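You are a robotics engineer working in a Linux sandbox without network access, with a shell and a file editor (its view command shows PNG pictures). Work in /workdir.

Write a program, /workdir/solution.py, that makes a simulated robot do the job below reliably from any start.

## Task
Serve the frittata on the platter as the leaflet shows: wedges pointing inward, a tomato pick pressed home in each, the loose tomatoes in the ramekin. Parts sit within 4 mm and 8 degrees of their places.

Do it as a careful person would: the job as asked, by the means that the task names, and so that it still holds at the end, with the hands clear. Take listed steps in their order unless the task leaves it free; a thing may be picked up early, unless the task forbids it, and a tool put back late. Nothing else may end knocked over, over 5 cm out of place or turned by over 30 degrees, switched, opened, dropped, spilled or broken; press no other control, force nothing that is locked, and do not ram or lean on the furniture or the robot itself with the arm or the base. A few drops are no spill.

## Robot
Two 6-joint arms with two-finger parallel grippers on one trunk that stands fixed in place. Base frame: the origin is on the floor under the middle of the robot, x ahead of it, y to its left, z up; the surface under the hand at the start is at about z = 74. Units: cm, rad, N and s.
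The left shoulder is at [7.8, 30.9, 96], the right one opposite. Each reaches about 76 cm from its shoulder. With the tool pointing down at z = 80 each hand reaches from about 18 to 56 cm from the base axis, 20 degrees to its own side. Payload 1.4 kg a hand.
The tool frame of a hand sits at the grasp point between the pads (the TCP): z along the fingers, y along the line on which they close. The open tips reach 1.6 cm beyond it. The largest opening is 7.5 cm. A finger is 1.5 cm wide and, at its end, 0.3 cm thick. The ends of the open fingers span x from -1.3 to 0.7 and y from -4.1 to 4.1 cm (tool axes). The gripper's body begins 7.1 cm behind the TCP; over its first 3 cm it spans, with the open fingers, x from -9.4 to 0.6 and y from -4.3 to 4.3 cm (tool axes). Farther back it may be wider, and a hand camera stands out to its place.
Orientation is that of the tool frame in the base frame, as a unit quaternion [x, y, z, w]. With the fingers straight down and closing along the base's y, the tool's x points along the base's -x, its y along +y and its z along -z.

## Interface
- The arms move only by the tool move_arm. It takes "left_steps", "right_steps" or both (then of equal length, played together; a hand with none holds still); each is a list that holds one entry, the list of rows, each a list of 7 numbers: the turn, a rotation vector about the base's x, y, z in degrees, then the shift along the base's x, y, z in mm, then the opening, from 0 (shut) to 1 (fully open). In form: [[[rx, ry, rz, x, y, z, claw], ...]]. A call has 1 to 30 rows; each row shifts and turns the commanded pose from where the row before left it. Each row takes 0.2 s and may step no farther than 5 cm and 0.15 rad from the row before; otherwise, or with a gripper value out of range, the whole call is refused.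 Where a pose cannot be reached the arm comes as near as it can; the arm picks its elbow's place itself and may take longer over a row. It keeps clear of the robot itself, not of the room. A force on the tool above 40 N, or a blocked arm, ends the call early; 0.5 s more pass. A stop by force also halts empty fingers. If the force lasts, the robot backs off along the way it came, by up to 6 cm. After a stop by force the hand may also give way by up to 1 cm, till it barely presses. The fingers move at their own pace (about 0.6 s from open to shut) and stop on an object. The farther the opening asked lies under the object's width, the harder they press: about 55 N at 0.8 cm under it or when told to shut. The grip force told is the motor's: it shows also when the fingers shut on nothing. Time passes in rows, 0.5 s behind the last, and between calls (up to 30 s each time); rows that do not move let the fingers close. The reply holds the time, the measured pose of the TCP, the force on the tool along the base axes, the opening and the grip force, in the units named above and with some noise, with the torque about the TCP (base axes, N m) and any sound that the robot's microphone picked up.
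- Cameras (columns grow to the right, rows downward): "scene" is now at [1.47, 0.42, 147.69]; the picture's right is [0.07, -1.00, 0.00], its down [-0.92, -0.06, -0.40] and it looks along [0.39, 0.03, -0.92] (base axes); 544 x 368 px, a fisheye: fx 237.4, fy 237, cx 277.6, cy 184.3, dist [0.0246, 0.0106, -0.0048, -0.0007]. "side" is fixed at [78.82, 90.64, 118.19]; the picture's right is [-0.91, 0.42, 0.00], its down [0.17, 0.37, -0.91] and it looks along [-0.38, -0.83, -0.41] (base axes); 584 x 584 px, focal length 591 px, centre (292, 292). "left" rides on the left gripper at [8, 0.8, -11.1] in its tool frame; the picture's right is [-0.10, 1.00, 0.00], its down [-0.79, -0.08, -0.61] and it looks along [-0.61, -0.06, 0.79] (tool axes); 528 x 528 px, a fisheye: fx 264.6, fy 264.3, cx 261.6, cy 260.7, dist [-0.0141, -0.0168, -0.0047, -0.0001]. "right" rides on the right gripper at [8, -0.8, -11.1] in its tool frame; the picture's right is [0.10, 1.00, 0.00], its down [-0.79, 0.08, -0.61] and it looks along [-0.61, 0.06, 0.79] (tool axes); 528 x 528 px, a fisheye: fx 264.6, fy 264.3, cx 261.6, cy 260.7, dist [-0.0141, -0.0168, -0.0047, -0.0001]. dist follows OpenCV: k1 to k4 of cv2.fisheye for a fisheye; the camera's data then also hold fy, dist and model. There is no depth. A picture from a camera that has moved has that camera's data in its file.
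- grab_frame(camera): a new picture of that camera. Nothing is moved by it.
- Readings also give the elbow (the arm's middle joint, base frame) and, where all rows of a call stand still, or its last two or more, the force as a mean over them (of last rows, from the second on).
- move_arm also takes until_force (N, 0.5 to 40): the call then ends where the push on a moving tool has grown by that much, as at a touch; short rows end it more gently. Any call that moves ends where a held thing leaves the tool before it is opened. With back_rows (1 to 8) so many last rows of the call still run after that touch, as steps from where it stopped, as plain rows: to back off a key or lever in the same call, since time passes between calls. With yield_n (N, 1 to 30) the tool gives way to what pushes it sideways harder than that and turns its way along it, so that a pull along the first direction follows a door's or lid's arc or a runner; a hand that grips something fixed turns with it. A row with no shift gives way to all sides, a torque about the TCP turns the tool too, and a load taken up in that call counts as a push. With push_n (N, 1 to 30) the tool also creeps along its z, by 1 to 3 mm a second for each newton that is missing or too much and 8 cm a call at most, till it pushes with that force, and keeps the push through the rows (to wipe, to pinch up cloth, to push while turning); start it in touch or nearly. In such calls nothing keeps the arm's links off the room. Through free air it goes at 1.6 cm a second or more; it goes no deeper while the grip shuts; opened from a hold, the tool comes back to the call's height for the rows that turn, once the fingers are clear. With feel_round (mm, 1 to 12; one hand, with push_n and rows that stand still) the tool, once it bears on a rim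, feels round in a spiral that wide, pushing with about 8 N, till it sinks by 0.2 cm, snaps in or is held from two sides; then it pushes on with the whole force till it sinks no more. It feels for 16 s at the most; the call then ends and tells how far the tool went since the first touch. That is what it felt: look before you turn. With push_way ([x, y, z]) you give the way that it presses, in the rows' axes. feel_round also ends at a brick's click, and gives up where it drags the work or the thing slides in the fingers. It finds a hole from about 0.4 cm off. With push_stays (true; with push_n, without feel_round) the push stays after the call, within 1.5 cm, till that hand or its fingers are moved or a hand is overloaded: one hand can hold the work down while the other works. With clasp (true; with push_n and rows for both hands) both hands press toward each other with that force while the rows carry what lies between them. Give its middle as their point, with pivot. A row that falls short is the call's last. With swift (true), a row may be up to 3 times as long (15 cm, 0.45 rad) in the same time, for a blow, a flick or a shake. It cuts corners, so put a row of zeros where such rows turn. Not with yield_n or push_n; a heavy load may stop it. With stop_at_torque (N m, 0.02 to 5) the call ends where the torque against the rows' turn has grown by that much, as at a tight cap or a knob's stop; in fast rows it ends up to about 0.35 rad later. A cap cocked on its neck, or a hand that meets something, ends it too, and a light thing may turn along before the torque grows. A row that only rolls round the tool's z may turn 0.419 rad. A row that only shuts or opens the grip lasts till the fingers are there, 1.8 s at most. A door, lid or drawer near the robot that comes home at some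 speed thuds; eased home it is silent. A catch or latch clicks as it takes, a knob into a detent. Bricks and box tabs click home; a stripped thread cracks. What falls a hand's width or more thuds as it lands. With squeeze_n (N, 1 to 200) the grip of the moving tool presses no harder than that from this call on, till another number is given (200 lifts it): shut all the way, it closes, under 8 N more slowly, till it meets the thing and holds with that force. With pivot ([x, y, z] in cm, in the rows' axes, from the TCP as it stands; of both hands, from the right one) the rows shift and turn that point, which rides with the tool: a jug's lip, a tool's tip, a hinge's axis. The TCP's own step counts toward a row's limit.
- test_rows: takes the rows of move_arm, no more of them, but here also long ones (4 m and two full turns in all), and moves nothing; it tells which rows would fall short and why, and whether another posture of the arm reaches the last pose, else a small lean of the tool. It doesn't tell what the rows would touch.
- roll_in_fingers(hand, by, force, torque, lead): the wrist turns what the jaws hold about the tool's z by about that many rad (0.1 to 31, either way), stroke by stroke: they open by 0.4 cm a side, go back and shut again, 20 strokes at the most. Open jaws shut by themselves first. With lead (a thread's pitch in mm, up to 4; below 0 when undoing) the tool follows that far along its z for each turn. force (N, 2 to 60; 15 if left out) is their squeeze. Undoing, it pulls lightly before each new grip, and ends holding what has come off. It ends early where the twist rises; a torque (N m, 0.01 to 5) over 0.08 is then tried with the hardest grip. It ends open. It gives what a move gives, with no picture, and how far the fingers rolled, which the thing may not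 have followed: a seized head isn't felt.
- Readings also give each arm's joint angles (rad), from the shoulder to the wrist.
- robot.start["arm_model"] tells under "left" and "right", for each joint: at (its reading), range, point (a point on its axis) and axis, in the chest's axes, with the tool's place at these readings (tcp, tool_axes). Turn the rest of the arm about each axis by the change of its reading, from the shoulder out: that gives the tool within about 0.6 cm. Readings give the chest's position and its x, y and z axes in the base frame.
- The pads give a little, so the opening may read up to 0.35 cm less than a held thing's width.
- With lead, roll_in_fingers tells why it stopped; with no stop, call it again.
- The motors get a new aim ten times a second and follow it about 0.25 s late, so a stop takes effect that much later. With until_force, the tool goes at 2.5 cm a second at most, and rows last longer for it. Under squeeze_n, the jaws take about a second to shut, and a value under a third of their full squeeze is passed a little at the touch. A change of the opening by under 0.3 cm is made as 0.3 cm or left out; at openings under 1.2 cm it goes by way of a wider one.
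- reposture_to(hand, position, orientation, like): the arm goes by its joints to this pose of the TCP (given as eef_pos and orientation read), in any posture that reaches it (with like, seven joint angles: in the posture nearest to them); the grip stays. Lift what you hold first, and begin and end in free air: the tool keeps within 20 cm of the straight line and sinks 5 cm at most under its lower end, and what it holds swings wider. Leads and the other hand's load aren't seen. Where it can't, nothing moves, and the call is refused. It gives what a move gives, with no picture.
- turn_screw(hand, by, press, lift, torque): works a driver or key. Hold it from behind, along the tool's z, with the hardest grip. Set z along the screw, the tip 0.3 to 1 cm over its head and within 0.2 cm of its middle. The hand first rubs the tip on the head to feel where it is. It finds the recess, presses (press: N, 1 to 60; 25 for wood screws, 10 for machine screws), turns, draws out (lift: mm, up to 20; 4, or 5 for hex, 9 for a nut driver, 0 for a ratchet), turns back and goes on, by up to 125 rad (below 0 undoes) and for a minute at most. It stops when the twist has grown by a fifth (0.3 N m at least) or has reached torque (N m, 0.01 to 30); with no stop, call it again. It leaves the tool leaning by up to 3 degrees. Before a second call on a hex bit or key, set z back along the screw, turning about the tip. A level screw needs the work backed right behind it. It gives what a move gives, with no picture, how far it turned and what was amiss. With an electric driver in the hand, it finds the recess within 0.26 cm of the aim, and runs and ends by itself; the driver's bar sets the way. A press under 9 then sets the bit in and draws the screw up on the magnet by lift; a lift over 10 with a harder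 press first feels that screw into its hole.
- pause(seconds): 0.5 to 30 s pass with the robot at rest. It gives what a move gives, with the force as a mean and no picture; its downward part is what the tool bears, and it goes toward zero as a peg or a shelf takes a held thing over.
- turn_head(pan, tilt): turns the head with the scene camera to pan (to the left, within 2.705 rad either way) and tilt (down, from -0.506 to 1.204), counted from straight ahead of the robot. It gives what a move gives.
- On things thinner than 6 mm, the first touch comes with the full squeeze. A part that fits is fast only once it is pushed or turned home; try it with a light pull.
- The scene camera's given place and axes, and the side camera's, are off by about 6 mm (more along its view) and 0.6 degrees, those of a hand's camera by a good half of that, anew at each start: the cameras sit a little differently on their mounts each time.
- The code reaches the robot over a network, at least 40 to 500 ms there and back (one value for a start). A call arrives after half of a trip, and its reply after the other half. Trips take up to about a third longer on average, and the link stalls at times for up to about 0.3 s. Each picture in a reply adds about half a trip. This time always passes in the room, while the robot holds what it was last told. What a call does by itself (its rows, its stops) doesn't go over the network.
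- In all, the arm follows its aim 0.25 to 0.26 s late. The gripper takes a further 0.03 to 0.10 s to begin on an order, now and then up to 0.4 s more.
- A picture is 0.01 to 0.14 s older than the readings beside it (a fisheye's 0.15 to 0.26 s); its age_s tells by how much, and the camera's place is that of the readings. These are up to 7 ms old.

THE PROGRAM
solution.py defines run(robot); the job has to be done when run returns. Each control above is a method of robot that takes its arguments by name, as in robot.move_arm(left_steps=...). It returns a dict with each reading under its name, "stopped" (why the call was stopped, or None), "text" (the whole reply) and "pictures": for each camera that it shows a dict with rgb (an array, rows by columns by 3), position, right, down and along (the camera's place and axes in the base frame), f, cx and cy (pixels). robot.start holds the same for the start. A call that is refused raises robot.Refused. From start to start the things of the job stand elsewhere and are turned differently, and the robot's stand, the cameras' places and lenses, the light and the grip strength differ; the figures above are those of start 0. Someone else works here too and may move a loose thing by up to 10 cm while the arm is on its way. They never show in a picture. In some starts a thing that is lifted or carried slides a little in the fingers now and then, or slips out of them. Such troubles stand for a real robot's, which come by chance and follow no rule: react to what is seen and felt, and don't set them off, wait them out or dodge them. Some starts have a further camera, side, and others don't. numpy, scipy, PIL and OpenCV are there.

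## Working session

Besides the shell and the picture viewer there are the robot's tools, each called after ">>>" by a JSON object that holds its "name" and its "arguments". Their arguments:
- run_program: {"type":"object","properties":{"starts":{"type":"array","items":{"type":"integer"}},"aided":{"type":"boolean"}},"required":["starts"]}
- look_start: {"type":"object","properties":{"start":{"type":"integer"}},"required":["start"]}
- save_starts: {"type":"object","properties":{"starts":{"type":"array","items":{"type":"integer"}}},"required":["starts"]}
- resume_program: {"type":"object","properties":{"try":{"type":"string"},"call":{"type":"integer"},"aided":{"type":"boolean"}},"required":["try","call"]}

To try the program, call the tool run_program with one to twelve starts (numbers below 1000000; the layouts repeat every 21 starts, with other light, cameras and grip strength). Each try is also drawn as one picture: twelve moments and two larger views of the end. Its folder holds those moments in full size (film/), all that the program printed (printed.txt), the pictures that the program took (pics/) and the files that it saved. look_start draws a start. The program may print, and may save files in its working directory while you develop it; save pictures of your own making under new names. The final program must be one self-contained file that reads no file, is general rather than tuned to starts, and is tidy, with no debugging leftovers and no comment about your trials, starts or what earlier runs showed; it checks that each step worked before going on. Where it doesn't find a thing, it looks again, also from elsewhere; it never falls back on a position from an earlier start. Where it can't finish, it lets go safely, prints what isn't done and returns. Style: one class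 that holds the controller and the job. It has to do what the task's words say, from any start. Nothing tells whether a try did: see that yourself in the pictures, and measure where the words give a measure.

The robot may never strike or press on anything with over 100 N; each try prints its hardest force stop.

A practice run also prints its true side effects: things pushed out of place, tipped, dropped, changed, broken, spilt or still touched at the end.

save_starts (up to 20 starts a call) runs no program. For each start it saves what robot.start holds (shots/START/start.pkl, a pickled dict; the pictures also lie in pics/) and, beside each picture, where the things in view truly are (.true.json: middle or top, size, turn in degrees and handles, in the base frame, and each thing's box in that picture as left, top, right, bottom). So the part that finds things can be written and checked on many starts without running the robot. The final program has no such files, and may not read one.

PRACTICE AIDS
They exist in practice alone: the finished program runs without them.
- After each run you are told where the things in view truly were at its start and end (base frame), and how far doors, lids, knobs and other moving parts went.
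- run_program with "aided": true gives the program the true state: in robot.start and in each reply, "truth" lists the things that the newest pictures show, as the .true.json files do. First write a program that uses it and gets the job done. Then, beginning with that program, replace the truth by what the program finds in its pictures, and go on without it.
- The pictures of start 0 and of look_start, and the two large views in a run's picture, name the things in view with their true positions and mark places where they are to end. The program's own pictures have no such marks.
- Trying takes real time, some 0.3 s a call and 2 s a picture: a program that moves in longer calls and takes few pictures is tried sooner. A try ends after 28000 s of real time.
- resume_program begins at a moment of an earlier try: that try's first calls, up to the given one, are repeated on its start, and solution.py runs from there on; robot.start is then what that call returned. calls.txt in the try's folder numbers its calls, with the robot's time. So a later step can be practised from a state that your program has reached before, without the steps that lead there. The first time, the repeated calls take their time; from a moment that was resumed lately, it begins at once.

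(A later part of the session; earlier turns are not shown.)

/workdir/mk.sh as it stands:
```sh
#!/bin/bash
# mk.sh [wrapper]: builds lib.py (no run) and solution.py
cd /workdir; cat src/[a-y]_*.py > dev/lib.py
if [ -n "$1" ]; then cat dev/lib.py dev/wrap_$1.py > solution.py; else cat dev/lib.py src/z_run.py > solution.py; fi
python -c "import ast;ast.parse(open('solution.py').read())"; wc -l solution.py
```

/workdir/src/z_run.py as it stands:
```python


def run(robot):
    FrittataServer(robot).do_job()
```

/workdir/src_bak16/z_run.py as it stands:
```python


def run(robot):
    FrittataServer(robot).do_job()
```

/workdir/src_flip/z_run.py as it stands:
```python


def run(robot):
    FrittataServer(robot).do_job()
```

```bash
cd /workdir; cat src/e_motion.py
```

```text
# ---------------------------------------------------------------- the controller and the job

HOME = {"left": pose(DOWNWARD, [28, 37, 97]), "right": pose(DOWNWARD, [28, -33, 97])}
# Postures of the survey: the TCP's place, then yaw, bank and tilt in degrees.
SURVEY = {
    "right": [(33, -33, 100, 15, -10, 35), (40, -9, 90, 15, 40, 45), (44, 2, 89, -25, -5, 40), (33, -22, 88, -40, 0, 0),
              (57, -27, 89, 0, -10, 30), (59, -31, 89, 5, -5, 20), (55, -11, 88, 75, 10, 40), (33, 1, 89, 70, -10, 15),
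              (48, -33, 91, 70, -10, -25), (48, -22, 87, 110, 0, -20), (33, -34, 88, 50, -10, -15)],
    "left": [(37, 46, 92, 10, 5, 10), (42, 8, 88, 0, -15, 45), (42, 9, 89, 65, 0, -20), (38, 18, 87, 40, 0, -25),
             (57, 20, 90, -20, -35, 30), (54, 40, 98, 0, -5, 25), (49, 42, 93, -25, -20, 30), (30, 46, 92, 0, -30, 35),
             (41, 22, 89, -75, 40, 45), (54, 40, 90, -80, 15, -25), (48, -1, 95, -90, 20, 10)],
}
ORDER = ("ramekin", "tomato", "wedge", "pick")
PATIENCE = 14
MOST_STEPS = 120
GENTLY, LIGHTLY, FIRMLY, NO_LIMIT = 3, 4, 21, 200
CARRYING_SQUEEZE = {"wedge": 14, "ramekin": FIRMLY}
# An order to close farther than this counts as one to shut, with the full squeeze.
LEAST_GAP = 0.2


def survey_postures(arm, shift):
    """The postures of the survey, shifted by a vector; one that is out of reach is drawn nearer."""
    for row in SURVEY[arm.name]:
        places = row[:3] + shift - np.outer(range(8), polar(heading(row[:3] - arm.base)))
        q = joint_angles(arm, pose(tool_rotation(*deg(row[3:])), places))
        yield q[np.argmax(joint_room(arm, q) > 0)]


class FrittataServer:
    """Drives both arms and does the job. A step that goes wrong raises RuntimeError and is tried anew."""

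    def __init__(self, robot):
        self.robot, self.reply = robot, robot.start
        self.left, self.right = self.arms = [read_arm(robot.start, hand) for hand in HANDS]
        for arm in self.arms:
            arm.command = joint_angles(arm, self.read_pose(arm), AS_READ)
            arm.seat = inverse(self.read_pose(arm)) @ camera_pose(robot.start["pictures"][arm.name])
            arm.rival = arm_spheres(self.other(arm), joint_angles(self.other(arm), HOME[self.other(arm).name]))
            arm.midlines, arm.amends = [0.0], np.zeros((6, 3))
            arm.way, arm.claw, arm.load, arm.held, arm.grip = np.zeros(6), 1.0, None, None, 0.0
            arm.lag, arm.lag_doubt = np.r_[LAG_MEAN.ravel(), np.zeros(6)], np.diag(np.r_[LAG_SPREAD ** 2, np.diag(OFFSET_DOUBT)])
        self.take(robot.start)
        self.scene = Record(things=[], field=distance_field(unknown_heights()), lane=None)
        self.platter, self.lost = None, []
        self.troubled, self.checked, self.failures, self.searches = False, False, Counter(), Counter()

    # ------------------------------------------------------------ readings and commands

    def read_pose(self, arm):
        return pose(Rotation.from_quat(self.reply[arm.name + "_orientation"]).as_matrix(), self.reply[arm.name + "_eef_pos"])

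    def take(self, reply):
        self.reply = reply
        for arm in self.arms:
            arm.reading = joint_angles(arm, self.read_pose(arm), AS_READ)
            arm.gap, arm.squeeze = reply[arm.name + "_finger_gap"], reply[arm.name + "_gripper_force"]

    def other(self, arm):
        return self.right if arm is self.left else self.left

    def send(self, arms, commands, **options):
        """Plays a list of commanded joint angles for each arm; tells whether all of it ran."""
        paths = [np.clip([arm.command, *path], np.maximum(arm.low, [-9, -9, 0.05, -9, -9, -9]) + 0.005,
                         arm.high - 0.005) for arm, path in zip(arms, commands)]
        coarse, times = [tool_pose(arm, path) for arm, path in zip(arms, paths)], [0]
        for i in range(len(paths[0]) - 1):
            twists = np.array([twist_to(poses[i], poses[i + 1]) for poses in coarse])
            count = int(max(norm(twists[:, :3]).max() / 0.125, norm(twists[:, 3:]).max() / 4)) + 1
            times += list(i + np.arange(1, count + 1) / count)
        paths = [np.stack([np.interp(times, np.arange(len(path)), joint) for joint in path.T], -1) for path in paths]
        for first in range(0, len(times) - 1, 30):
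            rows = {}
            for arm, path in zip(arms, paths):
                poses = tool_pose(arm, np.vstack([arm.command, path[first + 1:first + 31]]), AS_READ)
                rows[arm.name + "_steps"] = [[np.r_[np.degrees(step[:3]), 10 * step[3:], arm.claw].tolist()
                                              for step in map(twist_to, poses, poses[1:])]]
            self.take(self.robot.move_arm(**rows, **options))
            short = re.search(r"out of reach.*?row (\d+)", self.reply["text"])
            for arm, path in zip(arms, paths):
                arm.command = path[first:first + 31][int(short[1]) if short else -1]
                arm.lag_doubt[24:, 24:] += 25 * OFFSET_DOUBT * bool(short)
            if self.reply["stopped"]:
                self.take_stop()
            if self.reply["stopped"] or short:
                return False
        return True

    def take_stop(self):
        """After a stop the robot counts its rows from where the hands are."""
        for arm in self.arms:
            arm.command, arm.lag[24:] = arm.reading, 0
            arm.lag_doubt[24:], arm.lag_doubt[:, 24:] = 0, 0
            arm.lag_doubt[24:, 24:] = OFFSET_DOUBT
            slipped = "(%s hand): the held thing left" % arm.name in self.reply["stopped"]
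            if arm.load and slipped and (arm.squeeze < 0.5 or abs(arm.gap - arm.grip) > 0.35):
                self.lose_load(arm)

    def follow(self, arms, paths, touching=False, **options):
        """Leads the arms through true joint angles, with commands that allow for their flaws and their friction.

        At the end the joints are eased, or else the next jolt would make them slip on.
        """
        commands, ways = [], []
        for arm, path in zip(arms, paths):
            at, way, steps = true_angles(arm), np.zeros(6), []
            for goal in path:
                moving = (np.abs(goal - at) > 0.002) | (way * (goal - at) > 0)
                way, at = np.where(moving, np.sign(goal - at), way), np.where(moving, goal, at)
                reading, flank = at, np.where(way, way, arm.way)
                for _ in range(2):
                    reading = reading + at - true_angles(arm, reading, flank)
                steps.append(command_for(arm, reading, np.where(way, way, REST_DRIVE * flank)))
            commands.append(steps + steps[-1:] * 3 + [command_for(arm, reading, REST_DRIVE * flank)])
            ways.append(way)
        arrived = self.send(arms, commands, **options)
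        for arm, way, steps in zip(arms, ways, commands):
            arm.way = np.where(way, way, arm.way)
            if arrived and not touching and way.any():
                self.learn_lag(arm, steps[-2], way)
        if not arrived:
            raise RuntimeError(self.reply["stopped"] or "a pose was out of reach")

    @staticmethod
    def learn_lag(arm, command, way):
        """A Kalman step on how far the joints that moved trail their command."""
        terms = lag_terms(arm, arm.reading, way)[way != 0]
        surprise = (command - arm.reading)[way != 0] * 1e3 - terms @ arm.lag
        arm.lag_doubt[24:, 24:] += np.diag([0.02] * 3 + [0.3] * 3)
        spread = terms @ arm.lag_doubt @ terms.T + 6 * np.eye(len(terms))
        if surprise @ np.linalg.solve(spread, surprise) > 60:
            # The hand may have met something; if large steps keep ending so, the commanded pose is not what it was taken for.
            arm.lag_doubt[24:, 24:] += 4 * OFFSET_DOUBT * way.all()
            return
        gain = arm.lag_doubt @ terms.T @ np.linalg.inv(spread)
        arm.lag += gain @ surprise
        arm.lag_doubt -= gain @ terms @ arm.lag_doubt

    def fingers(self, arm, gap, squeeze=NO_LIMIT):
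        arm.claw = min(gap / FULL_GAP, 1.0)
        for _ in range(1 if gap else 2):
            self.send([arm], [[arm.command]], squeeze_n=squeeze)

    def close_on(self, arm, width, margin):
        """Closes the fingers by position until they press lightly, or are nearer than this width by the margin.

        A mere limit on the squeeze can be passed at the touch, by enough to dent a tomato. The fingers go by whole
        millimetres, counted from where they were last shut, and press on hard if they end half a millimetre
        short of the order; so the order lies almost that much over the millimetre that is meant.
        """
        aim = width - 0.03
        while True:
            self.fingers(arm, max(round(aim, 1), LEAST_GAP) + 0.045)
            aim = min(aim, arm.gap) - max(0.04 * width, 0.09)
            if arm.squeeze > 1.1 or aim < width - margin:
                return
            # Their least step would squash a tomato, so they take a new run for the next millimetre.
            self.fingers(arm, arm.gap + 0.5)

    def relax(self, arms):
        """Takes the push out of arms that were sent farther than they got."""
        self.send(arms, [[command_for(arm, arm.reading, REST_DRIVE * arm.way)] * 2 for arm in arms])

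    # ------------------------------------------------------------ moves

    def swing(self, arm, *stations):
        """Goes through postures by the joints. What a picture told of the hand's own place holds only nearby."""
        if np.abs(stations[-1] - arm.reading).max() > 0.4:
            arm.slack = np.zeros(6)
        path, pace = [true_angles(arm)], 0.06 if arm.load else 0.09
        for station in stations:
            start = path[-1]
            path += [start + t * (station - start) for t in eased(int(4 + np.abs(station - start).max() / pace))]
        self.follow([arm], [path[1:]])

    def line(self, arm, goal, pace=1.2, **options):
        """Leads the tool straight to a pose."""
        start = true_pose(arm)
        twist = twist_to(start, goal)
        count = int(max(6, 2 + norm(twist[3:]) / pace, 2 + norm(twist[:3]) / 0.06))
        self.follow([arm], [joint_angles(arm, np.array([nudged(start, t * twist) for t in eased(count)]))], **options)

    def settle(self, arm, goal, tolerance=0.12, point=PAD, tries=4, **options):
        """Brings a point of the tool to where it is in this pose, with less heed to its height."""
        for _ in range(tries):
            q = true_angles(arm)
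            lack = norm((apply(goal, point) - apply(tool_pose(arm, q), point)) * [1, 1, 0.5])
            step = trim(arm, q, goal, point)
            if lack < tolerance or not step.any():
                return
            if lack > 0.6:
                self.line(arm, goal, **options)
            else:
                self.follow([arm], [q + np.outer(eased(6), step)], **options)

    def descend(self, arm, goal, height=1.6):
        self.settle(arm, backed(goal, height), 0.2, tries=2)
        self.settle(arm, goal)

    def rise(self, arm):
        self.line(arm, raised(arm, true_pose(arm), HOVER), touching=True)

    def hover(self, arm, goal):
        self.travel(arm, joint_angles(arm, raised(arm, goal, HOVER)))

    def travel(self, arm, goal, meeting=False):
        """Goes to a posture by a way that keeps clear of everything; the other arm makes way."""
        start, other = true_angles(arm), self.other(arm)
        stations = plan_way(self.scene, arm, start, goal, arm.gap if arm.load else arm.claw * FULL_GAP)
        between = apart(arm_spheres(arm, postures(start, stations)), arm_spheres(other, true_angles(other)))
        if not meeting and (between.min() < min(7, between[0] - 0.5) or between[-1] < 10):
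            self.park(other)
        self.swing(arm, *stations)

    def park(self, arm):
        if norm(pos(true_pose(arm)) - pos(HOME[arm.name])) > 3:
            self.travel(arm, joint_angles(arm, HOME[arm.name]), meeting=True)
```

```bash
cd /workdir; sed -n 462,484p runs/075_start208/calls.txt | tr '\n' ';'; python - <<'EOF'
import cv2,numpy as np
ims=[cv2.imread(f'runs/075_start208/pics/{n}_left.png') for n in (512,516,518,528,532,544)]
cv2.imwrite('v/s208.png',np.vstack([np.hstack(ims[:3]),np.hstack(ims[3:])]))
EOF
cat /tmp/o1.txt
```

```text
462 1161.7 s move_arm;463 1161.8 s grab_frame;464 1164.7 s move_arm;465 1171.3 s move_arm;466 1172.4 s move_arm;467 1172.5 s grab_frame;468 1175.3 s move_arm;469 1175.5 s grab_frame;470 1178.3 s move_arm;471 1181.0 s move_arm;472 1183.6 s move_arm;473 1186.2 s move_arm;474 1188.8 s move_arm;475 1191.5 s move_arm;476 1192.5 s move_arm;477 1195.2 s move_arm;478 1199.5 s move_arm;479 1199.6 s grab_frame;480 1204.0 s move_arm;481 1204.3 s grab_frame;482 1208.9 s move_arm;483 1209.0 s grab_frame;484 1211.8 s move_arm;203 {} ['0.85/0.93 d0.19 z1.00', '0.87/0.92 d0.24 z1.00', '0.94/0.98 d0.12 z1.00', '0.65/0.86 d0.13 z-0.01', '0.89/0.90 d0.23 z0.94', '0.89/0.92 d0.16 z0.93']
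209 {} ['0.72/0.83 d0.41 z1.00', '0.87/0.95 d0.29 z0.98', '0.92/0.97 d0.20 z1.00', '0.89/0.96 d0.24 z0.94', '0.78/0.80 d0.43 z1.00', '0.86/0.90 d0.22 z0.98']
```

View /workdir/v/s208.png

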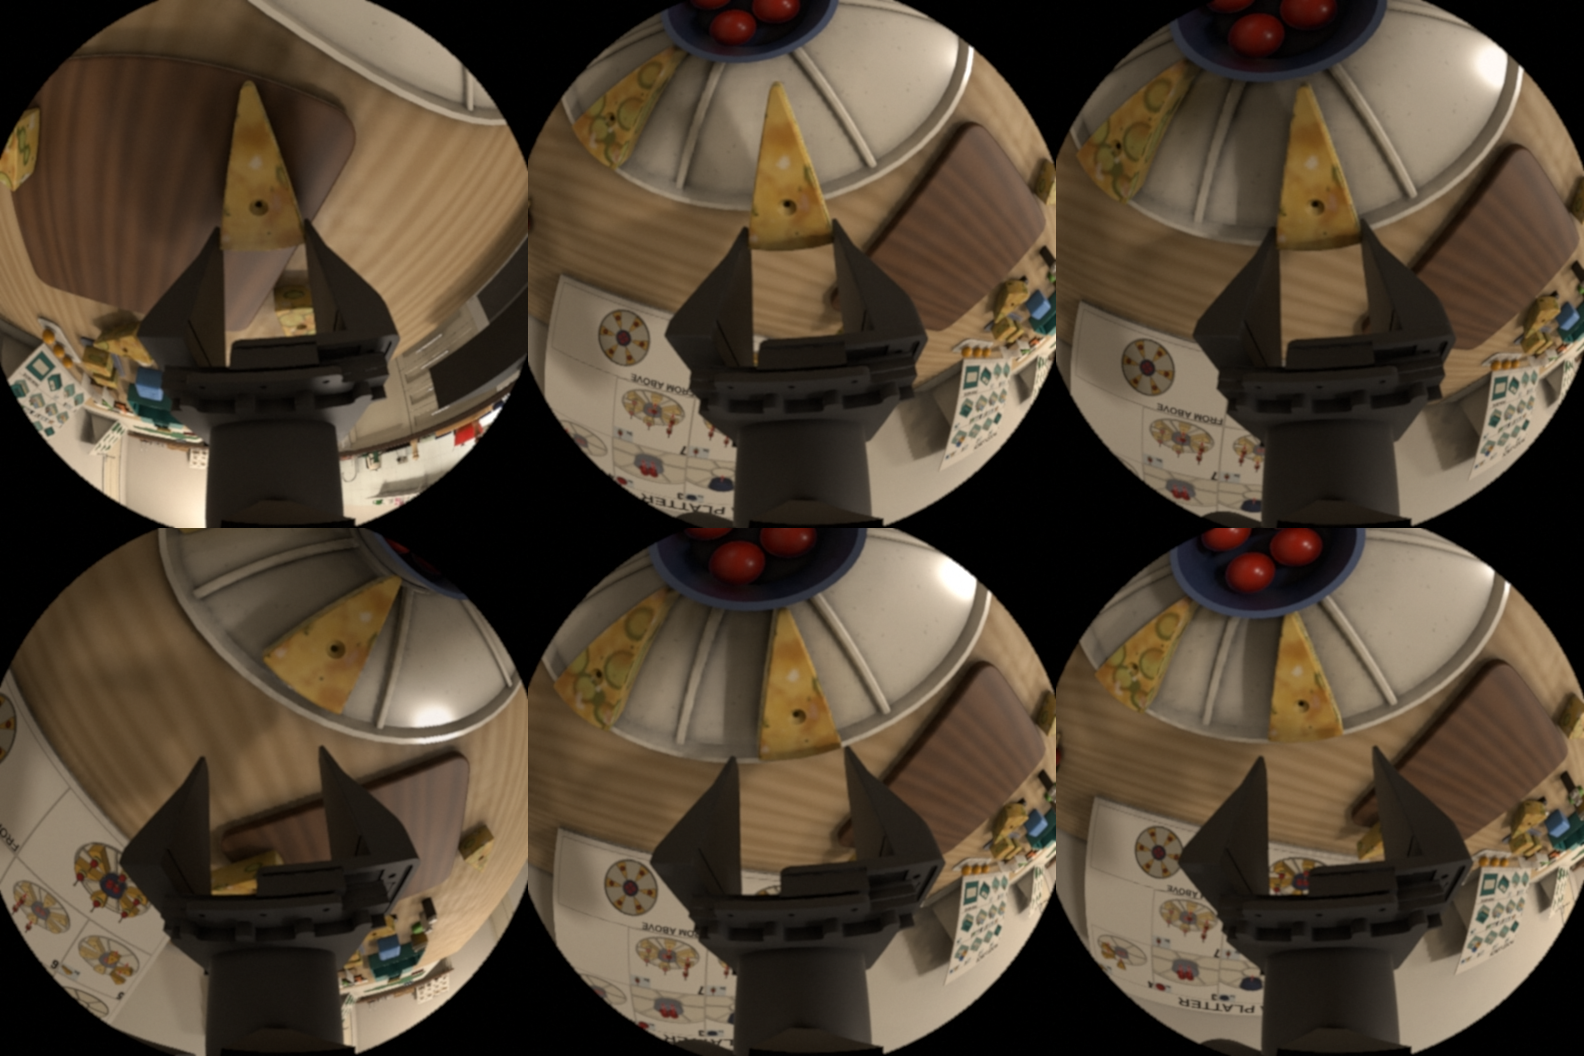

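```bash
cd /workdir; sed -n 484,572p runs/075_start208/calls.txt | awk '{printf "%s:%.1f%s ", $1, $2-p, ($4=="grab_frame"?"G":""); p=$2}'; echo;  sed -n 400,462p runs/075_start208/calls.txt | awk '{printf "%s:%.1f%s ", $1, $2-p, ($4=="grab_frame"?"G":""); p=$2}'; python - <<'EOF'
import cv2,numpy as np
ims=[cv2.imread(f'runs/075_start208/pics/{n}_left.png') for n in (555,558,565,593,597,609)]
cv2.imwrite('v/s208.png',np.vstack([np.hstack(ims[:3]),np.hstack(ims[3:])]))
EOF
```

```text
484:1211.8 485:2.7 486:2.6 487:2.6 488:2.7 489:2.6 490:0.8 491:1.2 492:2.8 493:3.8 494:0.1G 495:2.9 496:2.7 497:2.6 498:2.6 499:2.7 500:2.6 501:1.6 502:1.4 503:0.8 504:0.8 505:0.1G 506:3.0 507:2.6 508:0.2G 509:2.9 510:2.6 511:2.7 512:1.0 513:2.6 514:4.3 515:0.1G 516:3.8 517:0.2G 518:6.7 519:0.1G 520:2.9 521:2.6 522:1.9 523:0.9 524:1.3 525:0.8 526:0.1G 527:2.9 528:6.7 529:1.8 530:0.1G 531:3.0 532:0.1G 533:2.9 534:2.7 535:1.0 536:2.6 537:2.5 538:0.1G 539:3.0 540:0.1G 541:6.6 542:0.1G 543:4.3 544:0.1G 545:5.5 546:0.1G 547:2.9 548:2.6 549:2.6 550:2.7 551:2.6 552:2.7 553:2.4 554:0.8 555:1.3 556:0.9 557:0.1G 558:2.9 559:6.7 560:1.0 561:0.1G 562:3.0 563:0.1G 564:3.0 565:2.7 566:1.0 567:2.7 568:3.9 569:0.1G 570:4.2 571:0.1G 572:6.6 
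400:1013.0 401:4.6 402:0.2G 403:2.8 404:2.6 405:2.7 406:2.6 407:2.0 408:0.9 409:0.8 410:0.8 411:0.1G 412:2.9 413:6.7 414:1.6 415:0.1G 416:2.9 417:0.1G 418:2.9 419:2.6 420:1.0 421:2.6 422:5.3 423:0.1G 424:3.9 425:0.1G 426:8.1 427:6.6 428:1.8 429:0.1G 430:2.9 431:2.6 432:1.8 433:0.8 434:1.4 435:0.8 436:0.1G 437:2.8 438:6.8 439:6.7 440:3.0 441:0.3G 442:2.8 443:0.1G 444:2.9 445:2.7 446:2.6 447:1.0 448:2.7 449:4.3 450:0.1G 451:3.8 452:0.1G 453:8.0 454:6.7 455:1.6 456:0.1G 457:2.9 458:2.7 459:1.7 460:0.8 461:0.8 462:0.8 
```

View /workdir/v/s208.png

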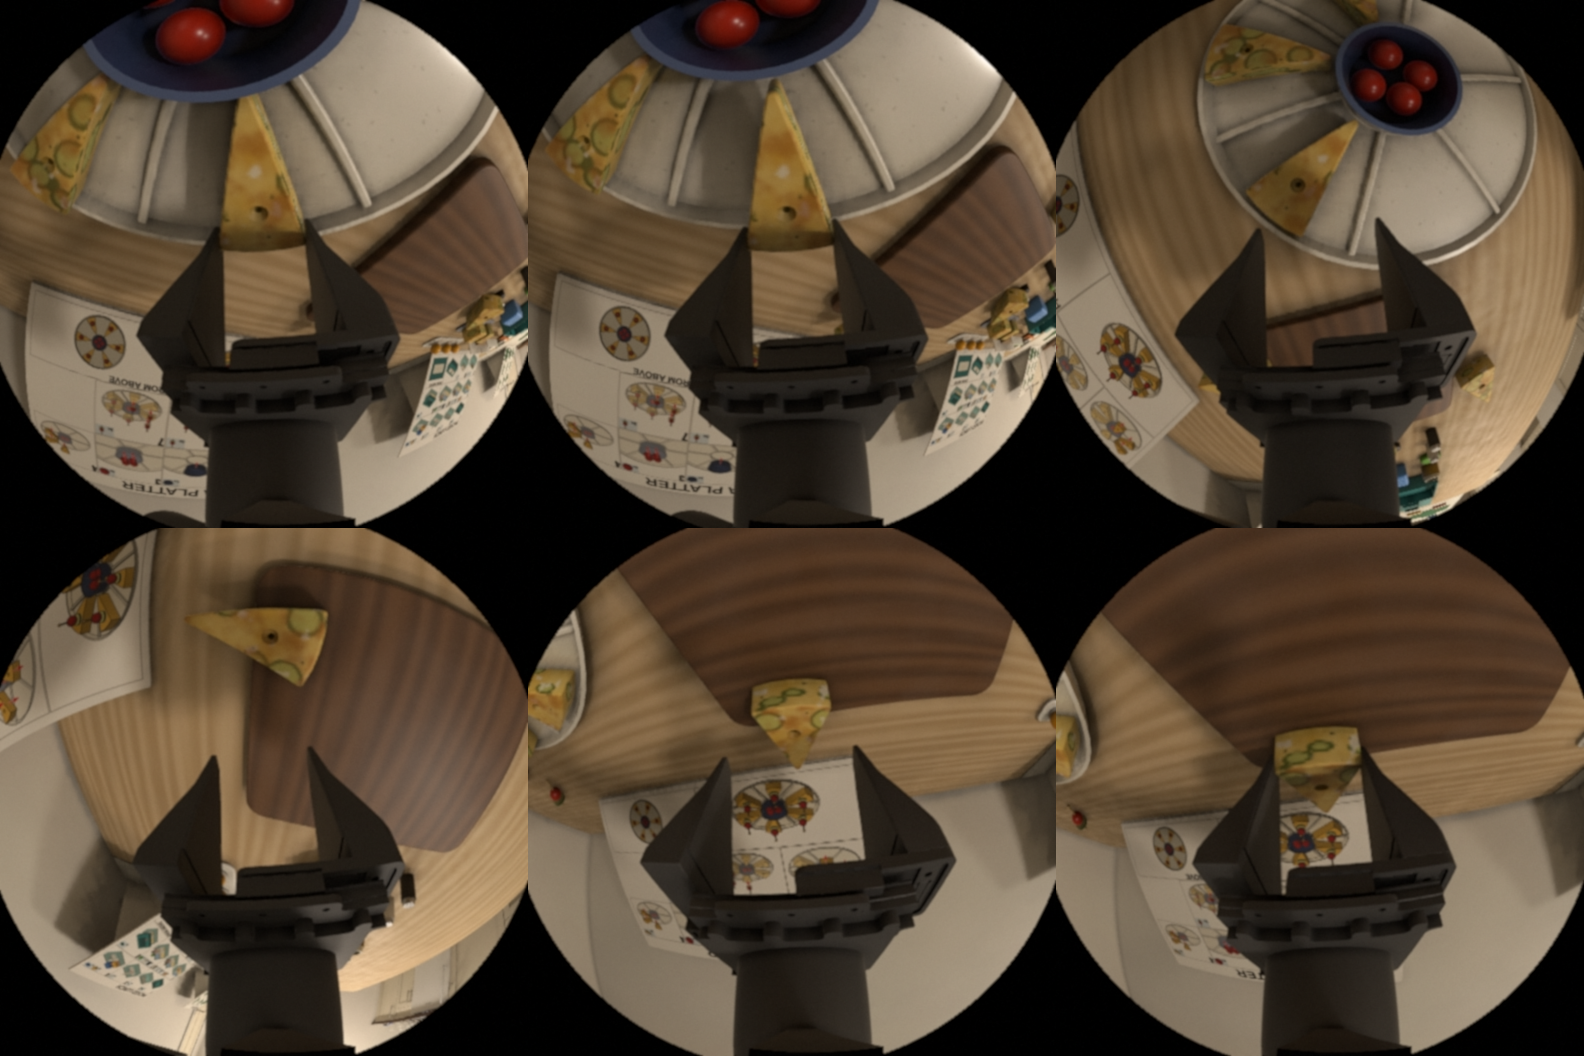

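```bash
cd /workdir; ./mk.sh; python -m pyflakes solution.py 2>/dev/null; python -c "import solution; print(solution.run)"; cp -r src src_bak17
```

```text
2376 solution.py
<function run at 0x7fcd626428e0>
```

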